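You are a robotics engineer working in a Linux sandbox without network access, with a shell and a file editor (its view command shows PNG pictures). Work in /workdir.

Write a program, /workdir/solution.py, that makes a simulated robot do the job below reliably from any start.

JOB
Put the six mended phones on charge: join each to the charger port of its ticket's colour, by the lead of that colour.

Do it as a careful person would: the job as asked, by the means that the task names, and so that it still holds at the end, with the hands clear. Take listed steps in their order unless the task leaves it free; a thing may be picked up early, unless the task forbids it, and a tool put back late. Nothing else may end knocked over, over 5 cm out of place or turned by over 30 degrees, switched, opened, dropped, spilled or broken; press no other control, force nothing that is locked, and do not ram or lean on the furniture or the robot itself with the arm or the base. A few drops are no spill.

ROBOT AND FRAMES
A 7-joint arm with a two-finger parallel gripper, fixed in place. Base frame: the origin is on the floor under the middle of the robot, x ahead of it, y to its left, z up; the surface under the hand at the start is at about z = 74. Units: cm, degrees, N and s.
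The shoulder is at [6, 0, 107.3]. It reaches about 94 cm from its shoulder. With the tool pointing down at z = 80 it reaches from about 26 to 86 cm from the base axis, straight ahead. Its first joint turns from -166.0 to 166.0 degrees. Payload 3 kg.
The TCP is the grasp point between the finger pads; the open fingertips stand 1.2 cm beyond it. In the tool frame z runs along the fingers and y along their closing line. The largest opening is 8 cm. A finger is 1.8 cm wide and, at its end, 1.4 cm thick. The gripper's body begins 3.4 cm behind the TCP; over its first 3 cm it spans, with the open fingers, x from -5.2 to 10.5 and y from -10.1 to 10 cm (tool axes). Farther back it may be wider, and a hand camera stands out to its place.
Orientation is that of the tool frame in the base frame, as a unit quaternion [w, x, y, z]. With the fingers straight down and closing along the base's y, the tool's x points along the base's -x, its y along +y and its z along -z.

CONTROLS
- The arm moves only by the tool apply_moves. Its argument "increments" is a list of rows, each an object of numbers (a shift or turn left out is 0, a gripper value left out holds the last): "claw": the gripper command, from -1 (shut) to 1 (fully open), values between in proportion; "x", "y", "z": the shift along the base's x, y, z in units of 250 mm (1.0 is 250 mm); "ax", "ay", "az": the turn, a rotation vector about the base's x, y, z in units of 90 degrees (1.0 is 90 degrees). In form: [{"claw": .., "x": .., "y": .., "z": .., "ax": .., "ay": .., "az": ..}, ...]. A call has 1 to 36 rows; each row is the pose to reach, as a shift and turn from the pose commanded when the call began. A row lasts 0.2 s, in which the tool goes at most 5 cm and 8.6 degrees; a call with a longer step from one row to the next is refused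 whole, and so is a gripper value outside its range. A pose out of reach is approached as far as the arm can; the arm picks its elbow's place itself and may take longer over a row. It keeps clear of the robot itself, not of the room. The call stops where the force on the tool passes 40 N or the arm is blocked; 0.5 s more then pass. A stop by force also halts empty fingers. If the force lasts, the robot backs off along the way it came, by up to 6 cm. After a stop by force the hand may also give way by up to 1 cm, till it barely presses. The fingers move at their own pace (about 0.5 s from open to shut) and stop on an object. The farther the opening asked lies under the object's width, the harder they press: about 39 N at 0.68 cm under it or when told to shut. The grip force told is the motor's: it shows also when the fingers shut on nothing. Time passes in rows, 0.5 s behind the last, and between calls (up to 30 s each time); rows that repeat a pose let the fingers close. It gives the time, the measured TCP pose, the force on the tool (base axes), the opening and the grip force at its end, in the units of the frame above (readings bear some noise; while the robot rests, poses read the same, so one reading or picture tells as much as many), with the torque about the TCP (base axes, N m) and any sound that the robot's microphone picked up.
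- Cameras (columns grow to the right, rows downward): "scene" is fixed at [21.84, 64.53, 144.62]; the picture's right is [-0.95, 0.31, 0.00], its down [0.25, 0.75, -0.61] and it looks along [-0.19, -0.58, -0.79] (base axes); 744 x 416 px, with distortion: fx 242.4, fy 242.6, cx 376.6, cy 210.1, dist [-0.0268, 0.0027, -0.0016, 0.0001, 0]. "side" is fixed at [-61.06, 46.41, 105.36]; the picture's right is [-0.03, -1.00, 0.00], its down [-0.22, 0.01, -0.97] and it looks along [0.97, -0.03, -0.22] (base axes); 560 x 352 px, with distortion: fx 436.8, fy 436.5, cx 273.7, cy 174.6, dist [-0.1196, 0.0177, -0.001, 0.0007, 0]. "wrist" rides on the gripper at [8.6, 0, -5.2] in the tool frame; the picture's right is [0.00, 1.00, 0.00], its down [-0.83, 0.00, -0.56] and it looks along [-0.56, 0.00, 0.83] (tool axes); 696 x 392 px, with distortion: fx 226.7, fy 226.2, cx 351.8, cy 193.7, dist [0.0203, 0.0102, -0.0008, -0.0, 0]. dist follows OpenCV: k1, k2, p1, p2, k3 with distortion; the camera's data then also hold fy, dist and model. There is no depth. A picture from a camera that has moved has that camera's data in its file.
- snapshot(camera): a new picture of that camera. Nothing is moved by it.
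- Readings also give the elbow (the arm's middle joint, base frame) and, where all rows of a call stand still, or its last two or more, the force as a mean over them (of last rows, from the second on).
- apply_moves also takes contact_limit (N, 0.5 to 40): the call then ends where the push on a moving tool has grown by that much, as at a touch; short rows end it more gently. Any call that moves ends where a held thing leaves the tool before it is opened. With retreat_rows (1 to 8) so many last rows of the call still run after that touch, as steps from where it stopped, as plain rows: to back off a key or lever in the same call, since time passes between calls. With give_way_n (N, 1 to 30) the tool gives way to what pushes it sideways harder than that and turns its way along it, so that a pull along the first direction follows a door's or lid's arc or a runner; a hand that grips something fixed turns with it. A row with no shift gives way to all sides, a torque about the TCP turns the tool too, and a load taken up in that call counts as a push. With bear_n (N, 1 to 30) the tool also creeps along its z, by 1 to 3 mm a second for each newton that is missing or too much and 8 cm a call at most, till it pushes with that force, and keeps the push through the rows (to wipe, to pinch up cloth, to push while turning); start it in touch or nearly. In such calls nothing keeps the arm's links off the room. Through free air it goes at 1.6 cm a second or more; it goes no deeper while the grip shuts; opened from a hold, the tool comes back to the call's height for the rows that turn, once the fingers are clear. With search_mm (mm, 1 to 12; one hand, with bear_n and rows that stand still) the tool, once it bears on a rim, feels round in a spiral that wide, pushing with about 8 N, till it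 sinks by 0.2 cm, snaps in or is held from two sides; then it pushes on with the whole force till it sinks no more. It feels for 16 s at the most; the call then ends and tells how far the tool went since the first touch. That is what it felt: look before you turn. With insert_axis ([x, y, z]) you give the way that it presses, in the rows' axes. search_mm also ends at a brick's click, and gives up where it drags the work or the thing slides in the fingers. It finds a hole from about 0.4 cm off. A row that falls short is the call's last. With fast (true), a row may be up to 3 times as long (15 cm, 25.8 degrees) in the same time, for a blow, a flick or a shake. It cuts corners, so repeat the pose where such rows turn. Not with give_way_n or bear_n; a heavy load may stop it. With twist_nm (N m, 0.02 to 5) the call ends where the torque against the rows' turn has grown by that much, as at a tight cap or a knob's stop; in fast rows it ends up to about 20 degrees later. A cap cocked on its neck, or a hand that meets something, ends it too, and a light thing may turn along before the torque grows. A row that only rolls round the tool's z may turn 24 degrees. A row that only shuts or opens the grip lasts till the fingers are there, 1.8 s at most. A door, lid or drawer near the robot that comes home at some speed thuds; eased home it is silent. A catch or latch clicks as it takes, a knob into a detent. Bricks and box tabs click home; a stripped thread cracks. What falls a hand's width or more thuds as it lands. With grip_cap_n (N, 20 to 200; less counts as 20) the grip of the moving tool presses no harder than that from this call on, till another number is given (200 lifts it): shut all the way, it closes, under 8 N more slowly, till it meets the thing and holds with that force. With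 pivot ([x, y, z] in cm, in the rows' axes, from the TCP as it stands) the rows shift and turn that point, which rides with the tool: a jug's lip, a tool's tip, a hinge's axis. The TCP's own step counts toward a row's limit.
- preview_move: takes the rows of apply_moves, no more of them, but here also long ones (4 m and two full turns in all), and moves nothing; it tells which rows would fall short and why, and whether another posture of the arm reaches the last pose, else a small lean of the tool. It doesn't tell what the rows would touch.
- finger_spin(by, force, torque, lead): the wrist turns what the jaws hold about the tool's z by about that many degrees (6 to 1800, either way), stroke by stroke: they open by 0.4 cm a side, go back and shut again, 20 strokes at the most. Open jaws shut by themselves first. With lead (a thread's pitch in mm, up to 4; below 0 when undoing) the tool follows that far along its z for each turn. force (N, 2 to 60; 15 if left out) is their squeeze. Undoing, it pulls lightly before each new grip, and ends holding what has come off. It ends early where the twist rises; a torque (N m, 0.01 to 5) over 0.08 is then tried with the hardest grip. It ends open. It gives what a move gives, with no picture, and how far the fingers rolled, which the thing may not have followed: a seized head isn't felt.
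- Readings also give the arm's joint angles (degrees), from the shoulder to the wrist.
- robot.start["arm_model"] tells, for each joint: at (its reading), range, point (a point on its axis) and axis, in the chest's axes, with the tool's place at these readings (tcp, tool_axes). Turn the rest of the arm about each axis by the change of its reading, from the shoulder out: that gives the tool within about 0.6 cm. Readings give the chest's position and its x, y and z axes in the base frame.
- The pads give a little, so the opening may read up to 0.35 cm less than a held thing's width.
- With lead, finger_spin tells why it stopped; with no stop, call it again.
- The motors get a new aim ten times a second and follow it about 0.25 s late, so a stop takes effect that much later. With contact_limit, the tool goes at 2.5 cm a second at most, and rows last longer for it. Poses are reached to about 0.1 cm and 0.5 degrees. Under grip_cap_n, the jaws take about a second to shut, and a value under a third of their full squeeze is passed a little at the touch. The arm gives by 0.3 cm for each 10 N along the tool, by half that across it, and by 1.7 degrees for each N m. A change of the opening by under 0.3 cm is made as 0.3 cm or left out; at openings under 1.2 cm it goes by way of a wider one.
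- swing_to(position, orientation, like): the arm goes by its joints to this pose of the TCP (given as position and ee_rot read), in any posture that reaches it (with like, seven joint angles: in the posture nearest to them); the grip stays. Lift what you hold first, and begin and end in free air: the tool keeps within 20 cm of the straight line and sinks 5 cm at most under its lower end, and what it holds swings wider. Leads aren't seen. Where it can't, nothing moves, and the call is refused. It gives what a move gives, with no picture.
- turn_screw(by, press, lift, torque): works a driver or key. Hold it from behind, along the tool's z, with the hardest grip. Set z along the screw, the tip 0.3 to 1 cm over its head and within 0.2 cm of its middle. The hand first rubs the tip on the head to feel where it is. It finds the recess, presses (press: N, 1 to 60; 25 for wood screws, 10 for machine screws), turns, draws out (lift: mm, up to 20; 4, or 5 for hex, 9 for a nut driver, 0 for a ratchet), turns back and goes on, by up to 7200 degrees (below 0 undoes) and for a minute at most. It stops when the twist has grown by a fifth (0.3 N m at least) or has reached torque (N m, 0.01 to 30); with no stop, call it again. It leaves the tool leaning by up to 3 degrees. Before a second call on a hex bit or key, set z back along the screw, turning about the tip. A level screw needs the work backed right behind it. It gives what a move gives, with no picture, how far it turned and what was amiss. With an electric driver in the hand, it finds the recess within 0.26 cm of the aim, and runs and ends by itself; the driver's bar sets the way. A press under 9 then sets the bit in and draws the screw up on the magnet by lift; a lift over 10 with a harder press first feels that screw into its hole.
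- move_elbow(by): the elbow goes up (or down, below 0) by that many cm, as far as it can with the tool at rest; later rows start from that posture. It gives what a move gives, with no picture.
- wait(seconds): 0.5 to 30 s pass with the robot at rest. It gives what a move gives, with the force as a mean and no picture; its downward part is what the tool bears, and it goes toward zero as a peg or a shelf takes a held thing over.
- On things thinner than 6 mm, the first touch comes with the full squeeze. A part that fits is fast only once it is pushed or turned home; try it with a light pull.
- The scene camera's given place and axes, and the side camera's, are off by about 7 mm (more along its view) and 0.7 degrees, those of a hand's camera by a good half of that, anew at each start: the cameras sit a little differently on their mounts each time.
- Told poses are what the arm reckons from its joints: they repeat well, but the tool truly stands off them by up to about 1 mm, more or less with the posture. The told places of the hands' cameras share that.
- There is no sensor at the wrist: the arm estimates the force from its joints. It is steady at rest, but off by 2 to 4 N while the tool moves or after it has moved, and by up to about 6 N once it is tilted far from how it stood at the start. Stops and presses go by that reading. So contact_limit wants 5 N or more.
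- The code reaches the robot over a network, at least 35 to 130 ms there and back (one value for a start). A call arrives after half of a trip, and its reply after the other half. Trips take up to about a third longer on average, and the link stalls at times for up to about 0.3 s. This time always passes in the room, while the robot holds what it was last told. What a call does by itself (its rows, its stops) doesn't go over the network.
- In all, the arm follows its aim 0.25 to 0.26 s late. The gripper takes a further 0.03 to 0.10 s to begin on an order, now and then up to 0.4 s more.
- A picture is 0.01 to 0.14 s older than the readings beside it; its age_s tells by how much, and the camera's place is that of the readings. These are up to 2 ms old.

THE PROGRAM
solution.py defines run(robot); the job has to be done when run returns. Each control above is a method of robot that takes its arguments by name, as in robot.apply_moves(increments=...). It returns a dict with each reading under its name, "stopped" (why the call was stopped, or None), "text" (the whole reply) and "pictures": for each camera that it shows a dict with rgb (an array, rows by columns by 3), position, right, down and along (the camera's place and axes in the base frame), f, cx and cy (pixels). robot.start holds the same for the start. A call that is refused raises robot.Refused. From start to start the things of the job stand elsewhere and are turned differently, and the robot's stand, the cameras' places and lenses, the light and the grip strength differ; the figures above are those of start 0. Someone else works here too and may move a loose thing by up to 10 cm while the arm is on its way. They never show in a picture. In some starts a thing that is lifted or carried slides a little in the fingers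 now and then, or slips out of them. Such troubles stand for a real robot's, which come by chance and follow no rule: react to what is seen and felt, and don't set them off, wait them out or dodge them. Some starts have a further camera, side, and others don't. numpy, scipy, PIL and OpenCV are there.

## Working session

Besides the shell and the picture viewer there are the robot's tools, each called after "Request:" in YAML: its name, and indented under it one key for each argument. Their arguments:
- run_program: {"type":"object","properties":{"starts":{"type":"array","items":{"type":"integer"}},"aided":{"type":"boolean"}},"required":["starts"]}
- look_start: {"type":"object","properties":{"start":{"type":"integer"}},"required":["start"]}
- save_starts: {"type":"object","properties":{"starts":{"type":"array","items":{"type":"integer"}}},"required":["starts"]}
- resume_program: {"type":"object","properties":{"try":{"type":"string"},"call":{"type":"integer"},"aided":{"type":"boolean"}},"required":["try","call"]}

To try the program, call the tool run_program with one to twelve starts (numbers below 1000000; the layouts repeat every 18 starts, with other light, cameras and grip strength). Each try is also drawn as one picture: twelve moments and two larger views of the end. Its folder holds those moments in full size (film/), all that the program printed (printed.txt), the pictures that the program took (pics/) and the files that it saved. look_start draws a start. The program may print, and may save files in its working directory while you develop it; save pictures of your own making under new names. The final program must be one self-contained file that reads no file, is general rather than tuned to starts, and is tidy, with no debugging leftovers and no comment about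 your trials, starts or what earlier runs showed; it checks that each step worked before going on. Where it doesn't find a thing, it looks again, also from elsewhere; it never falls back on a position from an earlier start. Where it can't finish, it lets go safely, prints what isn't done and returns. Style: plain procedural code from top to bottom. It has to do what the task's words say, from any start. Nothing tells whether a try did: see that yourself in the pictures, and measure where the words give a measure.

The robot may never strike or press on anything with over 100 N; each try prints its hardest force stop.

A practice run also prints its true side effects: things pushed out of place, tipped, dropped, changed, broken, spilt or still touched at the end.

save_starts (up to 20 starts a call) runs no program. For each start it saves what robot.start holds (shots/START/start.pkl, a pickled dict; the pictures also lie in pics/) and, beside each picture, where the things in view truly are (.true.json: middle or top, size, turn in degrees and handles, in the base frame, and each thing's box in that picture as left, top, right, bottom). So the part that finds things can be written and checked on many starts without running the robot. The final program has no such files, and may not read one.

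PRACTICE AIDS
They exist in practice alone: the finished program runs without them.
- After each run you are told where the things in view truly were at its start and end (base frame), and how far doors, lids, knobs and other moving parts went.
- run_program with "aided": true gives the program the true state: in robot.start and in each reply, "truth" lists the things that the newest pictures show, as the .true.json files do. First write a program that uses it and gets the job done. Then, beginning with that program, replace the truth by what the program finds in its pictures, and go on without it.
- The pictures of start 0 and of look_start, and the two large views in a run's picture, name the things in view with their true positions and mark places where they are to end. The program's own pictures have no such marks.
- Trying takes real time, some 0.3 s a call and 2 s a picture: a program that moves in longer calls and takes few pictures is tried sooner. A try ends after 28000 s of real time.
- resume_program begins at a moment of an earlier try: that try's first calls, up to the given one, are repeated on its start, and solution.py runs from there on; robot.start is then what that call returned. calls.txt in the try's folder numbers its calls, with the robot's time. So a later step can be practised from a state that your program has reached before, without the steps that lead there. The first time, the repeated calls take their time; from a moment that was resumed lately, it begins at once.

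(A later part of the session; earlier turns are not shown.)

```bash
cd /workdir && cat src/p4.py
```

```text
# ---------------------------------------------------------------- finding a plug and a way to take it

def name(plug):
    return f"{plug['kind']} {COLOURS[plug['colour']]} plug"


def leaned(matrix, angle):
    """The pose with the fingers leaned away from the robot by that angle."""
    outward = matrix[:2, 3] - shoulder()[:2]
    axis = np.array([outward[1], -outward[0], 0.0]) / np.linalg.norm(outward)
    result = matrix.copy()
    result[:3, :3] = Rotation.from_rotvec(axis * angle, degrees=True).as_matrix() @ matrix[:3, :3]
    return result


def reachable(origin, offset=np.eye(4)):
    """The pose at offset from origin, leaned about origin where the arm would not reach it otherwise."""
    options = (leaned(origin, angle) @ offset for angle in LEANS)
    return next((option for option in options if in_reach(option)), origin @ offset)


def look_from(goal):
    travel(goal, opening=8.0)
    return look()


def rise(height):
    """Lift the hand to that height, and away from the robot where it is close to it."""
    here = aim()
    if here[2, 3] < height:
        move(reachable(pose([max(-25.0 - here[0, 3], 0.0), 0, height - here[2, 3]]) @ here), step=2.0, rest=0)
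        unwind_arm()


def survey_bench(shift=0.0):
    """Pictures of the bench in front of the rack, each with the corners of the part that it shows best."""
    stations = np.linspace(-state["span"] - 3.8, state["span"] + 3.8, 5) + shift
    rise(CARRY_HEIGHT)
    return [(look_from(reachable(pose([-17.0 - shift, y + 6.0, 19.0], 90, 20))), (-36, y - 12), (-1, y + 12))
            for y in (stations if aim()[1, 3] < 6 else stations[::-1])]


def find_edge(survey):
    """How far from the rack the bench ends, by the strongest step in brightness along its front."""
    xs = np.arange(-45.0, -24.0, 0.2)
    grey = np.hstack([sample(view["grey"], project(view, grid(xs, np.arange(low[1] + 3, high[1] - 3, 0.3), 0.0)))
                      for view, low, high in survey])
    return xs[np.abs(grey[4:] - grey[:-4]).clip(0, 0.2).mean(1).argmax() + 2]


def loose_plugs(survey):
    """The plugs that lie on the bench, of the leads that are not yet joined at both ends."""
    plugs = []
    for colour in range(len(COLOURS)):
        kinds = [kind for kind in PLUGS if (colour, kind) not in state["home"]]
        if kinds:
            blobs = [blob for view, low, high in survey for blob in match_plugs(view, colour, low, high)]
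            plugs += assign_plugs(blobs, kinds)
    return plugs


def wrist_allows(matrix):
    return WRIST_RANGE[0] < wrist_turn(matrix) < WRIST_RANGE[1]


def facing(placed):
    """The level pose under a pose, pointing its way or, where the wrist can't, the other way."""
    level = pose([placed[0, 3], placed[1, 3], 0], np.degrees(np.arctan2(placed[1, 0], placed[0, 0])))
    return level if wrist_allows(level) else level @ pose(yaw=180)


def look_twice(level):
    """Two close pictures of a level pose on the bench: one from the side, one from behind."""
    sides = [level @ pose(yaw=turn) for turn in (-50, 50)]
    sides = [side for side in sides if wrist_allows(side) and abs(wrist_turn(side) - wrist_turn(level)) < 90]
    side = min(sides, key=lambda option: abs(apply(option, [-8.5, 0, 0])[1]))
    goals = [reachable(side, pose([1.5, 0, 7.5])), reachable(level, pose([1.5, 0, 7.0]))]
    return [look_from(pose([0, max(0.0, state["wall"] + 1.0 - apply(goal, hand_outline())[:, 1].min()), 0]) @ goal)
            for goal in goals]


def inspect(plug):
    """Look at a plug from close by and fit its pose anew; give the views, or None if it isn't there."""
    for _ in range(2):
        level = facing(plug["pose"])
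        views = look_twice(level)
        blobs = match_plugs(views[1], plug["colour"], level[:2, 3] - 10, level[:2, 3] + 10)
        fitting = [blob[plug["kind"]] for blob in blobs
                   if blob[plug["kind"]]["score"] > max(0.3, max(other["score"] for other in blob.values()) - 0.1)]
        if not fitting:
            log('  not there', [{k: round(float(v['score']), 2) for k, v in b.items()} for b in blobs])
            break
        found = max(fitting, key=lambda it: it["score"] - 0.03 * np.linalg.norm((it["pose"] - level)[:2, 3]))
        level_fit = pose([*found["pose"][:2, 3], PLUGS[plug["kind"]]["height"] / 2], angles(found["pose"])[0])
        fits = [fit_plug(plug["colour"], plug["kind"], level_fit @ pose([0, 0, lift], roll=roll), views,
                         [0.4, 0.4, 0.3, 8, 10, 10], [8, 6, 4, 3, 2, 2])
                for lift, roll in [(0.0, 0), (0.35, 90), (0.4, 45), (0.4, -45), (0.7, 0)]]
        plug["pose"], support = max(fits, key=lambda it: it[1].sum() + 0.15 * (it is fits[0]))
        change = np.linalg.inv(level) @ facing(plug["pose"])
        log('  inspect', plug["pose"][:3, 3].round(2), angles(plug["pose"]).round(), support.round(2), round(float(found['score']), 2), [round(float(f[1].sum()),2) for f in fits])
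        if support.min() > 0.3 and np.linalg.norm(change[:2, 3]) < 2.0 and abs(angles(change)[0]) < 25:
            return views
    state["mistaken"][plug["colour"]].append(level[:2, 3])
    return None


def obstacles(colour, views, level, plugs, target=None, top=3.7):
    """Maps in a level frame: where anything stands, and where anything does that must not get between the fingers."""
    xs, ys = np.arange(-70, 71) * CELL, np.arange(-45, 46) * CELL
    taken, foreign = np.zeros((2, len(xs), len(ys)), bool)
    besides = [without(view, [target], 0.12) for view in views] if target else views
    for z in np.arange(0.2, top, 0.3):
        points = apply(level, grid(xs, ys, z))
        first, second = (labels_at(view, points) for view in views)
        solid = (first == second) & (first >= 0)
        if z < 0.3:
            solid |= (first != BARE) & (second != BARE) & (np.maximum(first, second) >= 0)
        taken |= solid
        foreign |= solid & (first != colour) & (second != colour)
        if target and z > target["pose"][2, 3] + 0.9:
            foreign |= solid & np.any([labels_at(view, points) >= 0 for view in besides], 0)
    cells = apply(level, grid(xs, ys, 0.0))
    for plug in plugs + seated_plugs():
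        local, size = apply(np.linalg.inv(plug["pose"]), cells + [0, 0, plug["pose"][2, 3]]), PLUGS[plug["kind"]]
        body = ((np.abs(local[..., 0] - size["tip"] / 2) < (size["length"] + size["tip"]) / 2)
                & (np.abs(local[..., 1]) < size["width"] / 2 - 0.1) & (np.abs(local[..., 2]) < 0.5))
        taken |= body
        foreign |= body & (plug is not target)
    return np.float32(taken) + 10.0 * (cells[..., 0] > -RACK_LIP), np.float32(foreign)


def area(image, back, front, right, left):
    """The sum of a map from obstacles() over a rectangle, in square cm."""
    i, k, j, m = np.round(np.array([back, front, right, left]) / CELL).astype(int) + [70, 71, 45, 46]
    return float(image[max(i, 0):max(k, 0), max(j, 0):max(m, 0)].sum()) * CELL ** 2


def finger_area(image, first, last, side, opening, margin):
    """What the two fingers cover on their way along the plug from first to last."""
    back, front = min(first, last) - FINGER_WIDTH / 2 - margin, max(first, last) + FINGER_WIDTH / 2 + margin
    inner, outer = opening / 2 - margin, opening / 2 + FINGER_THICK + margin
    return area(image, back, front, side + inner, side + outer) + area(image, back, front, side - outer, side - inner)


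def plan_grasp(level, taken, foreign, width, holds, entries):
    """Choose where along a level pose the fingers come down, and where they close after sliding there."""
    misses = [apply(np.linalg.inv(level), place) for place in state["misses"]]
    best = None
    for (rank, hold), play in itertools.product(enumerate(holds), (0.55, 0.9, 1.3)):
        opening = width + play
        for entry in np.r_[hold, entries]:
            pushed = finger_area(taken, entry, hold, 0.0, opening, 0.0)
            caught = area(foreign, hold - 1.0, hold + 1.0, -opening / 2, opening / 2)
            base = (pushed + 16.0 * caught + 0.15 * rank + 0.2 * abs(play - 0.9) + 0.4 * abs(entry - hold)
                    + 1.5 * sum(np.hypot(x - entry, y) < 0.8 for x, y, _ in misses))
            for gap, side in [(opening, 0.0), (opening, 0.15), (opening, -0.15), (1.25, 0.0), (0.0, 0.0)]:
                cost = (base + 10.0 * finger_area(taken, entry, entry, side, gap, 0.05)
                        + 1.5 * finger_area(taken, entry, entry, side, gap, 0.2) + 0.3 * (gap != opening) + 0.3 * abs(side))
                if best is None or cost < best["cost"]:
                    best = dict(cost=cost, hold=hold, opening=opening, entry=entry, gap=gap, side=side)
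    return dict(best, level=level, squeeze=20 if width < 0.72 else 200)


def plan_plug_grasp(plug, views, plugs):
    size, level = PLUGS[plug["kind"]], facing(plug["pose"])
    way = np.sign(level[:3, 0] @ plug["pose"][:3, 0])
    width = abs(plug["pose"][2, 2]) * size["width"] + abs(plug["pose"][2, 1]) * size["height"]
    taken, foreign = obstacles(plug["colour"], views, level, plugs, plug)
    plan = plan_grasp(level, taken, foreign, width, way * (size["length"] / 2 - np.array([1.4, 1.7, 2.0])),
                      way * np.arange(-2.75, 3.6, 0.25))
    ahead = sorted([plan["hold"], way * (size["length"] / 2 + size["tip"])])
    plan["draw_back"] = -2.5 * way * (area(foreign, *ahead, -width / 2, width / 2) > 0.08)
    least = needed_lean(plug["colour"], plug["kind"]) + np.clip(-angles(plug["pose"])[1], 0, 12)
    plan["leans"] = (least, max(least, 12), 20, 3, -10)
    plan["cost"] += 20.0 * (grasp_pose(plan, plan["leans"], TILTS) is None)
    log('  plan', {k: round(float(v), 2) for k, v in plan.items() if k not in ('level','leans')}, 'way', way)
    dump('obst', taken, foreign, plan)
    return plan


def hand_outline():
    """Points of the underside of the hand's body and of its camera."""
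    return np.vstack([grid(np.linspace(-5.2, 5.2, 5), np.linspace(-10, 10, 11), 4.6).reshape(-1, 3),
                      [[-10.5, -2.2, 5.2], [-10.5, 2.2, 5.2], [-10.5, 0, 9.0], [5.2, -10, 11], [5.2, 10, 11]]])


def hand_is_clear(matrix):
    """Whether the hand's body stays off the bench, the rack and the wall."""
    x, y, z = apply(matrix, hand_outline()).T
    floor = np.where(x < -0.5, 1.0, np.where(np.abs(y) < 3.3 * PORT_PITCH, RACK_HEIGHT, 3.9))
    return bool((z > floor).all() and (y > state["wall"]).all())


def low_pose(level, lean, tilt, opening):
    """The hand's pose over a level pose, pitched by lean and tilted back from the rack, with its fingers at the bench."""
    matrix = level @ pose(pitch=-lean)
    matrix[:3, :3] = pose(pitch=-tilt)[:3, :3] @ matrix[:3, :3]
    tips = rectangle([0, 0, 0], [FINGER_WIDTH, 0, 0], [0, opening + 2 * FINGER_THICK, 0])
    matrix[2, 3] += TIP_GAP - apply(matrix, tips)[:, 2].min()
    return matrix


def needed_lean(colour, kind):
    """The least lean of the hand at which the arm reaches this socket with room to push."""
    beyond = pose([0.8, 0, -0.4]) @ socket_pose(colour, kind)
    return next((lean for lean in range(3, 21, 3) if in_reach(beyond @ pose(pitch=-lean))), 21)


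# ---------------------------------------------------------------- taking, carrying and plugging in

def grasp_pose(plan, leans, tilts):
    """The hand's pose for a planned grasp, with the first lean and tilt at which it has room and reach."""
    options = (low_pose(plan["level"] @ pose([plan["hold"], 0, 0]), lean, tilt, plan["opening"])
               for lean in leans for tilt in tilts)
    return next((option for option in options
                 if hand_is_clear(option) and in_reach(pose([0, 0, 5.0]) @ option) and in_reach(option)), None)


def close_on(plan, leans, tilts):
    """Bring the fingers down as planned and shut them; give the opening, or 0 if they did not get there."""
    level, grasp = plan["level"], grasp_pose(plan, leans, tilts)
    state["misses"].append(apply(level, [plan["entry"], 0, 0]))
    if grasp is None:
        log('  no grasp pose')
        return 0.0

    def along(x, y=0.0, z=0.0):
        return pose(level[:3, :3] @ [x - plan["hold"], y, z]) @ grasp

    move(along(plan["entry"], plan["side"], 6.0), along(plan["entry"], plan["side"], 3.5), opening=plan["gap"], rest=2)
    move(along(plan["entry"], plan["side"]), step=0.5, contact_limit=7)
    if hand()[2, 3] > grasp[2, 3] + 0.25:
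        return 0.0
    if plan["entry"] != plan["hold"] or plan["side"]:
        move(along(plan["entry"]), opening=plan["opening"], rest=2)
        if not move(grasp, step=0.5, contact_limit=8):
            return 0.0
    grip = set_fingers(0.0, grip_cap_n=plan["squeeze"])
    log('  grip', grip, hand()[:3, 3].round(2), force().round(1))
    return grip


def let_go(play):
    """Open the fingers a little and lift them off."""
    set_fingers(max(state["reading"]["grip_width"] + play, 1.3))
    move(pose([0, 0, 3.5]) @ aim(), step=0.7, rest=0, contact_limit=12)


def lower_to_bench():
    """Bring what the fingers hold down to the bench."""
    here = aim()
    if holding():
        place = pose([np.clip(here[0, 3], state["edge"] + 3.0, -8.0), here[1, 3], 1.5], angles(here)[0])
        move(reachable(place), step=1.0, contact_limit=8)


def take(plug, plan):
    """Grip a plug from above and lift it; give its pose in the hand, or None with the hand empty."""
    size = PLUGS[plug["kind"]]
    grip = close_on(plan, plan["leans"], TILTS)
    rolled = abs(plug["pose"][2, 1])
    if not (0.55 < grip < size["grip"] + 0.35 if rolled > 0.25 else abs(grip - size["grip"]) < 0.1):
        let_go(0.8)
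        return None
    state["misses"].pop()
    held = np.linalg.inv(hand()) @ plug["pose"]
    yaw, pitch, roll = angles(held)
    flat = abs(grip - size["grip"]) < 0.04
    held = pose([held[0, 3], 0, held[2, 3]], 180.0 * (abs(yaw) > 90), pitch, 0.0 if flat else roll)
    dump('grip', plug, held)
    if plan["draw_back"]:
        move(pose(plan["level"][:3, :3] @ [plan["draw_back"], 0, 0.05]) @ aim(), step=0.5, rest=0, contact_limit=8)
    move(pose([min(0.0, -4.5 - aim()[0, 3]), 0, 3.0]) @ aim(), step=1.0, rest=0, contact_limit=10)
    return held


def trace_cable(plug, view):
    """Level poses along the cable behind a plug, as far as the view shows it."""
    behind = grid(np.arange(-1.5, 0.0, 0.1), np.linspace(-0.15, 0.15, 3), 0.2)
    turns = np.arange(-30, 31, 5)
    here = pose([*apply(plug["pose"], [-PLUGS[plug["kind"]]["length"] / 2 - RELIEF_LENGTH, 0, 0])[:2], 0],
                angles(plug["pose"])[0])
    path = []
    while len(path) < 20:
        seen = np.array([labels_at(view, apply(here @ pose(yaw=turn), behind)).ravel() for turn in turns])
        best = np.argmax((seen == plug["colour"]).mean(1) + 0.5 * (seen >= 0).mean(1) - 0.004 * np.abs(turns))
        if np.mean(seen[best] < 0) > 0.6:
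            break
        here = here @ pose(yaw=turns[best]) @ pose([-0.5, 0, 0])
        path.append(here)
    return path


def drag_out(plug, plugs, worth):
    """Pinch a plug's cable where it lies free and draw the plug out to a clearer place, if that costs less than worth."""
    views = look_twice(facing(plug["pose"] @ pose([-5.0, 0, 0])))
    plans = []
    for count, spot in enumerate(trace_cable(plug, views[1])):
        taken, foreign = obstacles(plug["colour"], views, facing(spot), plugs, plug)
        plan = plan_grasp(facing(spot), taken, foreign, CABLE_WIDTH + 0.35, [0.0], [])
        between = apply(spot, grid(np.linspace(-0.8, 0.8, 9), np.linspace(-0.1, 0.1, 3), 0.2))
        missing = max(np.mean(labels_at(view, between) == BARE) for view in views)
        plans.append(dict(plan, cost=plan["cost"] + 0.06 * count + 2.0 * missing, spot=spot))
    plans.sort(key=lambda it: it["cost"])
    plan = next((it for it in plans if it["cost"] < worth and grasp_pose(it, LEANS, [0]) is not None), None)
    log('  drag plans', [round(float(it["cost"]), 1) for it in plans], round(worth, 1))
    if plan is None:
        return False
    pulls = []
    for turn in range(-75, 76, 25):
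        way = plan["spot"] @ pose(yaw=turn)
        foreign = obstacles(plug["colour"], views, way, plugs, plug)[1]
        for distance in (4.0, 6.0):
            shift = -distance * way[:3, 0]
            end = facing(pose(shift) @ plug["pose"])
            clutter = area(obstacles(plug["colour"], views, end, plugs, plug)[1], -2.0, 2.0, -2.6, 2.6)
            astray = (max(end[0, 3] + 6.0, 0.0) + max(state["wall"] + 10.0 - end[1, 3], 0.0)
                      + 3.0 * max(state["edge"] + 10.0 - plan["spot"][0, 3] - shift[0], 0.0))
            pulls.append((area(foreign, -distance - 0.9, 0.0, -1.8, 1.8) + clutter + astray + 0.004 * abs(turn), shift))
    cost, shift = min(pulls, key=lambda it: it[0])
    if cost > worth + 6.0:
        log('  no drag', round(cost, 1))
        return False
    log('  drag', plan["spot"][:2, 3].round(1), shift.round(1), round(min(it[0] for it in pulls), 1))
    dump('obst', *obstacles(plug["colour"], views, plan["level"], plugs, plug), plan)
    if 0.06 < close_on(plan, LEANS, [0]) < 0.6:
        move(pose(shift + [0, 0, 0.2]) @ aim(), step=0.5, contact_limit=8)
    let_go(0.9)
    return True


def carry(goal):
    """Lift what the hand holds, take it over and lower it to goal; tell whether the lead let it get there."""
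    for top, limit in ((CARRY_HEIGHT, 9), (6.0, 12), (4.5, 15)):
        start = aim()
        height = np.clip(0.5 * np.linalg.norm((goal - start)[:2, 3]), 4.5, top)
        stations = [pose([0, 0, max(0.0, height - it[2, 3])]) @ it for it in (start, goal)]
        if move(*stations, goal, step=2.0, rest=2, contact_limit=limit):
            return True
        if not holding():
            break
    return False


def check_hold(plug, held, view):
    """The plug's pose in the hand as the view shows it, or None if it is not fit to be plugged in."""
    size = PLUGS[plug["kind"]]
    fits = [fit_plug(plug["colour"], plug["kind"], hand_of(view) @ held @ pose([slide, 0, 0]), [view],
                     [0.3, 0.1, 0.1, 2, 5, 5], [10, 7, 4, 3, 2, 2]) for slide in (0.0, 0.5, -0.5)]
    placed, support = max(fits, key=lambda it: it[1][0] + 0.1 * (it is fits[0]))
    seen = np.linalg.inv(hand_of(view)) @ placed
    nose = labels_at(view, apply(placed, grid(np.arange(0.0, size["length"] / 2 + size["tip"], 0.05),
                                              np.linspace(-0.3, 0.3, 7), size["height"] / 2)))
    covered = np.mean((nose >= 0) & (nose != plug["colour"]))
    log('  held', held[:3, 3].round(2), angles(held).round(1), '->', seen[:3, 3].round(2), angles(seen).round(1), support.round(2), 'cov', round(covered, 2), state["reading"]["grip_width"])
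    seen = seen if support[0] > 0.35 else held
    if abs(state["reading"]["grip_width"] - size["grip"]) > 0.18 or abs(angles(seen)[2]) > 12:
        return None
    return seen if seen[0, 3] + size["length"] / 2 > FINGER_WIDTH / 2 + 0.1 else None


def put_down(plug, held, survey):
    """Lay the held plug on a bare patch of the bench, towards its socket and where it has not lain yet.

    A plug that is held on edge is let go from a rolled hand, so that it topples onto its face.
    """
    xs, ys = np.arange(-26.0, 0.0, 0.2), np.arange(-40.0, 40.0, 0.2)
    seen = np.array([labels_at(view, grid(xs, ys, 0.2)) for view, _, _ in survey])
    busy = np.float32((seen >= 0).any(0) & (seen != plug["colour"]).all(0))
    places = grid(xs, ys, 0.0)

    def distance(matrix):
        return np.linalg.norm(places[..., :2] - matrix[:2, 3], axis=2)

    cost = 200 * cv2.blur(busy, (35, 35)) + 0.5 * distance(aim())
    cost += 0.6 * distance(pose([-9, 0, 0]) @ socket_pose(plug["colour"], plug["kind"]))
    cost += 100.0 * ((places[..., 0] > -7) | (places[..., 0] < -21) | (np.abs(places[..., 1]) > state["span"]))
    for earlier in state["tries"][name(plug)]:
        cost += 3.0 * np.maximum(9.0 - distance(earlier), 0.0)
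    other = (plug["colour"], "slim" if plug["kind"] == "wide" else "wide")
    if other in state["home"]:
        cost += 10.0 * np.maximum(distance(socket_pose(*other)) - 27.0, 0.0)
    place = places[np.unravel_index(cost.argmin(), cost.shape)]
    way = np.sign(held[0, 0])
    goal = low_pose(pose(place, 0.0 if way > 0 else 150.0), np.clip(way * angles(held)[1], -15, 20), 0, 1.5)
    log('  put down', place.round(1))
    favoured = 0.1 * (-1) ** len(state["tries"][name(plug)])
    roll = max((0, 38, -38), key=lambda it: abs((pose(roll=it) @ held)[2, 2]) + favoured * np.sign(it))
    rolled = [pose([0, 0, z]) @ goal @ pose(roll=roll) for z in (4.5, 5.5, 6.5, 7.5) if roll]
    rolled = next((option for option in rolled if hand_is_clear(option)), None)
    if carry(pose([0, 0, 2.0]) @ goal if rolled is None else rolled) and rolled is not None:
        log('  rolled', roll)
    else:
        move(pose([*aim()[:2, 3], goal[2, 3] + 0.3], *angles(aim())[:2]), step=0.5, contact_limit=7)
    let_go(1.5)


def lower_between(goal):
    """Lower the hand to goal; where it lands on the plugs beside it, come down behind them and ease them apart."""
    for back, side in [(0.0, 0.0), (1.1, 0.0), (1.1, 0.4), (1.1, -0.4), (2.2, 0.0)]:
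        move(pose([-back, side, 1.2]) @ goal, step=1.0, rest=0, contact_limit=10)
        move(pose([-back, side, 0.0]) @ goal, step=0.4, rest=2, contact_limit=6)
        if hand()[2, 3] < goal[2, 3] + 0.25:
            break
        log('  landed', back, side, (hand() - goal)[:3, 3].round(2))
    if back:
        for side in (0.85, -0.85, 0.0):
            move(pose([-back, side, 0.0]) @ goal, step=0.4, contact_limit=6)
    move(goal, step=0.4, rest=2, contact_limit=12)
    return hand()[2, 3] < goal[2, 3] + 0.25


def push_home(plug, seated):
    """Push the held plug along its axis to the hand pose seated, and on till it snaps in."""
    size = PLUGS[plug["kind"]]
    clear = pose([-size["tip"] - 0.35, 0, 0]) @ seated
    if not lower_between(clear):
        return False
    rest = force()
    trace = []
    for depth in np.arange(-size["tip"] + 0.1, 1.3, 0.15):
        through = send([pose([depth, 0, 0]) @ seated] * 2)
        push, gap = rest - force(), (seated - hand())[0, 3]
        snapped = "snap" in state["reading"]["text"]
        trace.append((round(depth, 2), round(gap, 2), push.round().astype(int).tolist()))
        if snapped or not through or push[0] > (22 if gap > size["tip"] - 0.2 else 32):
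            break
    log('  push', snapped, rest.round(1), (hand() - seated)[:3, 3].round(2), ' '.join(f'{a}:{b}:{c}' for a, b, c in trace).replace(', ', ','))
    if snapped:
        move(pose(hand()[:3, 3] - aim()[:3, 3]) @ aim(), rest=2)
    else:
        move(clear, step=0.4)
    return snapped


def plug_in(plug, held):
    """Carry the held plug to its socket and push it home; tell whether it snapped in."""
    socket = socket_pose(plug["colour"], plug["kind"])
    for attempt in range(3):
        if not carry(pose([-4.0, 0, 1.3]) @ socket @ np.linalg.inv(held)):
            return False
        view = look()
        held = check_hold(plug, held, view)
        if held is None:
            return False
        socket = sight_socket(plug["colour"], plug["kind"], view)
        if not in_reach(pose([0.4, 0, 0]) @ socket @ np.linalg.inv(held)):
            log('  out of reach')
            return False
        if push_home(plug, socket @ np.linalg.inv(held)):
            set_fingers(PLUGS[plug["kind"]]["grip"] + (0.33 if plug["kind"] == "wide" else 0.8))
            move(aim() @ pose([0, 0, 3.0]), step=0.5, rest=0)
            return True
    return False
```

```bash
cd /workdir && cat src/p6.py src/p5.py src/dev.py
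```

```text
# ---------------------------------------------------------------- laying a lead out

def map_leads(parts):
    """For each colour, the points of the bench that its lead covers and the unbroken piece that each lies on."""
    low, high = np.min([part[1] for part in parts], 0), np.max([part[2] for part in parts], 0)
    points = grid(np.arange(max(low[0], state["edge"] + 0.2), high[0], CELL), np.arange(low[1], high[1], CELL), 0.2)
    label = np.full(points.shape[:2], UNSEEN)
    for view, low, high in parts:
        span = (points[0, :, 1] >= low[1]) & (points[0, :, 1] < high[1])
        seen = labels_at(dict(view, label=view["faint"]), points[:, span])
        label[:, span] = np.where(label[:, span] == UNSEEN, seen, label[:, span])
    leads = []
    for colour in range(len(COLOURS)):
        _, pieces, stats, _ = cv2.connectedComponentsWithStats(np.uint8(label == colour))
        own = (pieces > 0) & (stats[pieces, 4] * CELL ** 2 > 0.4)
        leads.append(dict(colour=colour, cells=points[own], pieces=pieces[own]))
    return leads


def gaps(points, cells):
    """How far each of the points lies from the nearest of the cells."""
    return cKDTree(np.vstack([cells, [0.0, 0.0, 100.0]])).query(points)[0]


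def measure_lead(lead, plugs):
    """Add to a lead its loose plugs and, for each cell, how far along the cable that lies from the place to lift it by.

    That place is the middle or, once one end is home, two thirds of the way to the other.
    """
    lead["ends"] = [plug for plug in plugs if plug["colour"] == lead["colour"]]
    lead["seats"] = [plug for plug in seated_plugs() if plug["colour"] == lead["colour"]]
    nodes = np.unique(np.round(lead["cells"] / 0.3), axis=0) * 0.3
    ends = [plug["pose"][:3, 3] for plug in lead["seats"] or lead["ends"]] or [nodes[nodes[:, 0].argmax()]]
    steps, tree = np.linalg.norm(nodes[:, None] - nodes, axis=2), cKDTree(nodes)
    run = dijkstra(np.where(steps < 1.0, steps, 1.3 * steps * (steps < 4.0)), indices=tree.query(ends)[1], min_only=True)
    lead["off"] = np.abs(run - HALF_LEAD * (1.35 if lead["seats"] else 1.0)).clip(0, HALF_LEAD)[tree.query(lead["cells"])[1]]
    lead["front"] = np.mean(ends, 0)
    lead["middle"] = lead["cells"][lead["off"].argmin()]
    lead["overhangs"] = lead["middle"][0] < state["edge"] + 1.0 and lead["off"].min() > 2.0 and not lead["seats"]


def cable_spots(cells):
    """Level poses along the cable that covers these cells."""
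    spots, left = [], cells
    while len(left):
        near = cells[np.linalg.norm(cells - left[0], axis=1) < 0.8]
        _, extent, axes = np.linalg.svd(near - near.mean(0), full_matrices=False)
        if len(near) > 12 and extent[0] > 2.5 * extent[1]:
            spots.append(pose([*near.mean(0)[:2], 0], np.degrees(np.arctan2(axes[0, 1], axes[0, 0]))))
        left = left[np.linalg.norm(left - left[0], axis=1) > 0.45]
    return spots


def plan_pinch(colour, level, views, plugs):
    """A grasp on a cable; it costs more where the cable is off the bench or may hide another strand under it."""
    taken, foreign = obstacles(colour, views, level, plugs, top=1.2)
    plan = plan_grasp(level, taken, foreign, CABLE_WIDTH + 0.2, [0.0], [])
    hidden = min(area(foreign, -2.6, 0.0, -0.7, 0.7), area(foreign, 0.0, 2.6, -0.7, 0.7))
    between = [apply(level, grid(np.linspace(-0.6, 0.6, 7), np.array([side]), z)) for z in (0.2, 0.5) for side in (-0.1, 0.1)]
    shown = max(min(np.mean(labels_at(view, points) == colour) for view in views) for points in between)
    return dict(plan, cost=plan["cost"] + 60.0 * hidden + 8.0 * (1.0 - shown))


def choose_pinch(lead, centre, views, y, plugs):
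    """The best pinch on a lead near centre, with the pose in which to lay that spot down at y."""
    colour, tree, plans = lead["colour"], cKDTree(lead["cells"]), []
    for spot in cable_spots(map_leads([(views[1], centre - 8, centre + 8)])[colour]["cells"]):
        distance, nearest = tree.query(spot[:3, 3])
        off = lead["off"][nearest]
        for level in (spot, spot @ pose(yaw=180)):
            turn = -90.0 * np.sign(np.cross(level[:3, 3] - lead["cells"].mean(0), level[:3, 0])[2])
            laid = pose([state["edge"] + 3.0 - 0.6 * max(off - 2.0, 0.0), y, 0], turn)
            if distance < 1.0 and off < lead["off"].min() + (14.0 if lead["overhangs"] else 7.0) and wrist_allows(level):
                plan = plan_pinch(colour, level, views, plugs)
                plan["cost"] += 0.5 * min(off - lead["off"].min(), 7.0) + 0.002 * abs(wrist_turn(level) - wrist_turn(aim()))
                plans.append(dict(plan, cost=plan["cost"] + 1.0 * (not wrist_allows(laid)), off=off, laid=facing(laid)))
    return next((plan for plan in sorted(plans, key=lambda it: it["cost"])[:24]
                 if plan["cost"] < 8.0 and grasp_pose(plan, LEANS, [0]) is not None), None)


def hang_and_lay(laid, length):
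    """Lift the pinched lead till it hangs free, then lower it on an arc, plugs first, to end with the hand at laid."""
    start = aim()
    y, yaw = max(start[1, 3], state["wall"] + 12.0), angles(start)[0]
    lift = [pose(start[:3, 3] + [0, 0, 4.0], yaw), pose([max(start[0, 3], -25.0), y, length], yaw),
            pose([-18.0, y, length + 6.0], yaw)]
    if not move(*map(reachable, lift), step=1.0, rest=0, contact_limit=8):
        if holding():
            move(pose([0, 0, 0.5]) @ start, step=1.0, contact_limit=12)
        return False
    arc = [pose([(length - 1.0) * (1 - np.sin(angle)), 0, 0.2 + max(length * np.cos(angle), 1.3)]) @ laid
           for angle in np.radians(np.arange(10, 91, 10))]
    unwind_arm()
    if (holding() and travel(reachable(pose([-18.0, laid[1, 3], length + 6.0], angles(laid)[0])), step=1.6)
            and move(reachable(pose([0, 0, 3.0]) @ arc[0]), step=1.6, rest=3) and move(*map(reachable, arc), step=1.3)):
        return holding()
    lower_to_bench()
    return False


def lay_out(lead, y, plugs):
    """Lift a lead by its middle, out of the others, and lay it straight at y; tell whether it now lies there.

    A lead that can't be had by its middle, or has one end home, is only drawn onto the bench or into the open.
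    """
    middle, ahead = lead["middle"], (lead["front"] - lead["middle"]) * [1, 1, 0]
    across = np.degrees(np.arctan2(ahead[1], ahead[0])) + (-90 if middle[1] < -30 else 90)
    centre = middle + lead["overhangs"] * min(0.6 * lead["off"].min(), 5.0) * ahead / np.linalg.norm(ahead)
    views = look_twice(facing(pose([*centre[:2], 0], across)))
    plan = choose_pinch(lead, centre, views, y, plugs)
    if plan is None:
        log('  no pinch', middle.round(1))
        return False
    log('  pinch', middle[:2].round(1), round(lead["off"].min(), 1), 'spot', plan["level"][:2, 3].round(1), angles(plan["level"])[0].round(), 'off', round(plan["off"], 1), 'c', round(plan["cost"], 1), 'DRAG' if lead["overhangs"] and plan["off"] > 5.0 else angles(plan["laid"])[0].round())
    dump('obst', *obstacles(lead["colour"], views, plan["level"], plugs, top=1.2), plan)
    done = False
    if 0.06 < close_on(plan, LEANS, [0]) < 0.5:
        state["misses"].pop()
        if lead["overhangs"] and plan["off"] > 5.0:
            ahead *= np.clip(-6.0 - lead["front"][0], 3.0, plan["off"] + 2.0) / np.linalg.norm(ahead)
            move(pose(ahead + [0, 0, 0.3]) @ aim(), step=0.8, contact_limit=8)
        elif lead["seats"] or plan["off"] > 7.5:
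            log('  DRAW')
            if not carry(reachable(pose([-11.0 if aim()[0, 3] < -26.0 else -23.0, y, 1.5], angles(aim())[0]))):
                lower_to_bench()
        else:
            done = hang_and_lay(plan["laid"], HALF_LEAD + 1.4 + 0.9 * plan["off"])
    let_go(1.0)
    return done


# ---------------------------------------------------------------- the job

def forget_pulled_plugs(survey):
    """Count a plug as loose again where the pictures show its socket empty."""
    for plug in seated_plugs():
        top = grid(np.linspace(-0.8, 0.8, 9), np.linspace(-0.4, 0.4, 5), PLUGS[plug["kind"]]["height"] / 2)
        seen = np.array([labels_at(view, apply(plug["pose"], top)) for view, _, _ in survey])
        if np.sum(seen == plug["colour"]) < np.sum(seen == BARE):
            log('  PULLED', name(plug), np.sum(seen == plug["colour"]), np.sum(seen == BARE))
            state["home"].remove((plug["colour"], plug["kind"]))


def ends_home(colour):
    return sum((colour, kind) in state["home"] for kind in PLUGS)


def laying_place(colour, others):
    """The y, best beyond the last phone on its side, at which a lead's plugs would lie clear, and how badly it fits."""
    ys = np.sign(state["phones"][colour][1]) * np.arange(10.0, state["span"] + 4.0, 0.5)
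    ys = ys[ys > state["wall"] + 12.0]
    room = np.min([gaps(grid(np.arange(-13.0, -5.0), ys + side, 0.2), others).min(0) for side in (-4.5, 4.5)], 0)
    cost = 2.0 * np.maximum(4.0 - room, 0.0) + 0.3 * np.abs(np.abs(ys) - state["span"])
    return ys[cost.argmin()], cost.min()


def lies_ready(lead, others):
    """Whether a lead lies by itself, out on the side of its phone."""
    outward = max(plug["pose"][1, 3] * np.sign(state["phones"][lead["colour"]][1]) for plug in lead["ends"])
    return abs(outward - state["span"]) < 6.0 and gaps(lead["cells"], others).min() > 1.0


def harm(first, second):
    """What speaks against joining one loose lead before another."""
    touching = gaps(first["cells"], second["cells"]) < 0.5
    breaks = sum(gaps(second["cells"], first["cells"][first["pieces"] == piece]) < 1.2 for piece in set(first["pieces"]))
    covered = touching & (gaps(first["cells"], second["cells"][breaks > 1]) < 0.6)
    off = first["off"] - first["off"].min()
    cost = 8.0 * (1.0 - off[covered].min(initial=12.0) / 12.0) ** 2 + 0.5 * (4.0 - off[touching].min(initial=4.0))
    cost += 5.0 * (second["overhangs"] and touching.any()) + laying_place(first["colour"], second["cells"])[1]
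    own, other = (state["phones"][lead["colour"]][1] for lead in (first, second))
    return cost + 6.0 * (own * other > 0 and abs(own) > max(abs(other), state["span"] - 4.0)) + 0.01 * abs(own)


def next_lead(leads):
    """Finish a begun lead, else begin the order of leads that does the least harm; one that keeps failing waits."""
    loose = [lead for lead in leads if not lead["seats"]]
    harms = {(i, j): harm(loose[i], loose[j]) for i, j in itertools.permutations(range(len(loose)), 2)}
    totals = [(sum(harms[pair] for pair in itertools.combinations(order, 2)), order[0])
              for order in itertools.permutations(range(len(loose))) if order]
    costs = {lead["colour"]: min(total for total, first in totals if first == i) - min(totals)[0]
             + 0.5 * state["goes"][lead["colour"]] ** 2 - 30.0 * (lead["colour"] in state["on_top"]) for i, lead in enumerate(loose)}
    costs.update({lead["colour"]: 10.0 * state["goes"][lead["colour"]] - 70.0 for lead in leads if lead["seats"]})
    log('  costs', {COLOURS[c][0]: round(float(v), 1) for c, v in costs.items()})
    return min(leads, key=lambda it: costs[it["colour"]], default=None)


def attend_to(plug, plugs, survey):
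    """One go at a plug: draw it out if it is hemmed in, else take it and plug it in or lay it down better."""
    state["tries"].setdefault(name(plug), []).append(plug["pose"])
    views = inspect(plug)
    if not views:
        return
    plan = plan_plug_grasp(plug, views, plugs)
    if plan["cost"] > 6.0 and drag_out(plug, plugs, plan["cost"] - 2.0):
        return
    held = take(plug, plan)
    if held is None:
        return
    if held[0, 0] > 0 and abs(angles(held)[2]) < 20 and plug_in(plug, held):
        state["home"].add((plug["colour"], plug["kind"]))
        state["goes"][plug["colour"]] = 0
    else:
        put_down(plug, held, survey)


def work_on(lead, others, plugs, survey):
    """One go at a lead: take a plug of it if it lies ready for that, else move the lead."""
    colour, goes, on_top = lead["colour"], state["goes"][lead["colour"]], lead["colour"] in state["on_top"]
    state["on_top"] = state["on_top"][1:] if on_top else []
    state["goes"][colour] += not on_top
    if lead["seats"]:
        ready = goes % 4 < 3
        seat, socket = (socket_pose(colour, kind)[1, 3] for kind in sorted(PLUGS, key=lambda it: it != lead["seats"][0]["kind"]))
        y = np.clip(socket, seat - 12.0, seat + 12.0)
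    else:
        ready = on_top or goes % 6 > 3 or goes < 2 and len(lead["ends"]) == 2 and lies_ready(lead, others)
        y = laying_place(colour, others)[0]
    if ready and lead["ends"]:
        plug = min(lead["ends"], key=lambda it: abs(it["pose"][1, 3]) + 10 * len(state["tries"].get(name(it), [])))
        log(state['turn'], name(plug), 'of', len(plugs), plug["pose"][:3, 3].round(1), angles(plug["pose"]).round(), 't', state["reading"]["time_s"])
        attend_to(plug, [other for other in plugs if other is not plug], survey)
        return
    log(state['turn'], 'LAY', COLOURS[colour], round(y, 1), round(laying_place(colour, others)[1], 1), 't', state["reading"]["time_s"])
    if lay_out(lead, y, plugs):
        state["on_top"] = [colour] * 2


def join_leads():
    """Survey the bench and do the next step, till every phone is joined or the goes are used up."""
    blind = 0
    for turn in range(MOST_GOES + 1):
        survey = survey_bench(4.0 * blind)
        forget_pulled_plugs(survey)
        dump('survey', survey, []); state['turn'] = turn
        if len(state["home"]) == 2 * len(state["phones"]) or blind > 2 or turn == MOST_GOES:
            return
        if turn == 0:
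            state["edge"] = find_edge(survey)
        plugs, leads = loose_plugs(survey), map_leads(survey)
        dump('survey', survey, plugs)
        seen = [lead for lead in leads if len(lead["cells"]) and lead["colour"] in state["phones"] and ends_home(lead["colour"]) < 2]
        for lead in seen:
            measure_lead(lead, plugs)
            state["wall"] = min(state["wall"], lead["cells"][:, 1].min() - 0.3)
        lead = next_lead(seen)
        blind = blind + 1 if lead is None else 0
        if lead is not None:
            work_on(lead, np.vstack([other["cells"] for other in leads if other is not lead]), plugs, survey)


def run(robot):
    state.update(robot=robot, reading=robot.start, frame=pose([0, 0, BENCH_Z]), aim_in_base=hand_in_base(robot.start),
                 home=set(), tries={}, misses=[], mistaken=[[] for _ in COLOURS], on_top=[], goes=[0] * len(COLOURS))
    state["told_mount"] = np.linalg.inv(hand_in_base(robot.start)) @ told_camera(robot.start["pictures"]["wrist"])
    state["mount"] = state["told_mount"]
    if not survey_rack():
        print("Not done: the charger and the phones were not found.")
        return
    try:
        join_leads()
    except robot.Refused as refusal:
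        print("Stopped, as a move was refused:", refusal)
        lower_to_bench()
        let_go(1.0)
        rise(CARRY_HEIGHT)
    for colour, kind in itertools.product(range(len(COLOURS)), PLUGS):
        if (colour, kind) not in state["home"]:
            print(f"Not done: the {name(dict(colour=colour, kind=kind))} is not in its socket.")
    print('home', len(state["home"]), 't', state["reading"]["time_s"])


import pickle
LOGF=[]
def log(*a):
    LOGF.append(' '.join(str(x) for x in a)); open('log.txt','w').write('\n'.join(LOGF)+'\n')
NUM=[0]
_look=look
def look():
    rb=state['robot']; picture=rb.snapshot(camera='wrist')['pictures']['wrist']
    view=digest(picture); view["hand_in_base"]=told_camera(picture)@np.linalg.inv(state["told_mount"]); state["aim_in_base"]=view["hand_in_base"]
    view['rgb']=picture['rgb']; NUM[0]+=1; view['n']=NUM[0]
    cv2.imwrite(f'w{NUM[0]:03d}.png',picture['rgb'][:,:,::-1])
    pickle.dump(dict(picture={k:v for k,v in picture.items() if k!='rgb'},state={k:v for k,v in state.items() if k in('frame','mount','told_mount','ports','phones','home','tries','misses','mistaken','edge','wall','on_top','goes','span')},grip=state['reading']['grip_width']),open(f'w{NUM[0]:03d}.pkl','wb'))
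    L=[i for i,l in enumerate(LOGF) if not l.startswith('  UW')]
    if L: LOGF[L[-1]]+=f' [w{NUM[0]}]'
    return view
JOINTS=[]
_send=send
def send(path,opening=None,**o):
    r=_send(path,opening,**o); JOINTS.append([state['reading']['time_s'],*state['reading']['joint angles'],*hand()[:3,3].round(1),*angles(hand()).round()]); np.savetxt('joints.txt',JOINTS,fmt='%.1f'); return r
_uw=unwind_arm
def unwind_arm():
    r=state['reading']; _uw()
    if r is not state['reading']: JOINTS.append([-state['reading']['time_s'],*state['reading']['joint angles'],*hand()[:3,3].round(1),*angles(hand()).round()])
def dump(what,*a):
    if what=='survey':
        xs,ys=np.arange(-38,3,0.1),np.arange(-48,48,0.1); im=np.zeros((len(xs),len(ys),3),np.uint8)
        for view,lo,hi in a[0]:
            px=project(view,grid(xs,ys,0.3)).astype(np.float32); m=((ys>lo[1]+3)|(lo[1]<-44))&((ys<hi[1]-3)|(hi[1]>44))
            im[:,m]=cv2.remap(view['rgb'],px[...,0],px[...,1],cv2.INTER_LINEAR)[:,m,::-1]
        for p in a[1]:
            q=apply(p['pose'],[[0,0,0],[3,0,0]]); q=((q[:,1::-1]-[-48,-38])*10).round().astype(int)
            cv2.line(im,tuple(q[0].tolist()),tuple(q[1].tolist()),(0,0,0) if p['kind']=='wide' else (255,255,255),1)
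        cv2.imwrite(f's{NUM[0]:03d}.png',im)
    if what=='obst':
        t,f,p=a; im=np.full(t.shape+(3,),255,np.uint8); im[t>0]=(120,120,120); im[f>0]=(0,0,255); im=cv2.resize(im,None,fx=3,fy=3,interpolation=0)
        for x,s,o,c in((p['entry'],p['side'],p['gap'],(255,0,0)),(p['hold'],0,p['opening'],(0,160,0))):
            for k in(-1,1): cv2.rectangle(im,(int((s+k*o/2+4.55)*30),int((x-.9+7.05)*30)),(int((s+k*(o/2+1.42)+4.55)*30),int((x+.9+7.05)*30)),c,1)
        cv2.imwrite(f'o{NUM[0]:03d}.png',im)
```

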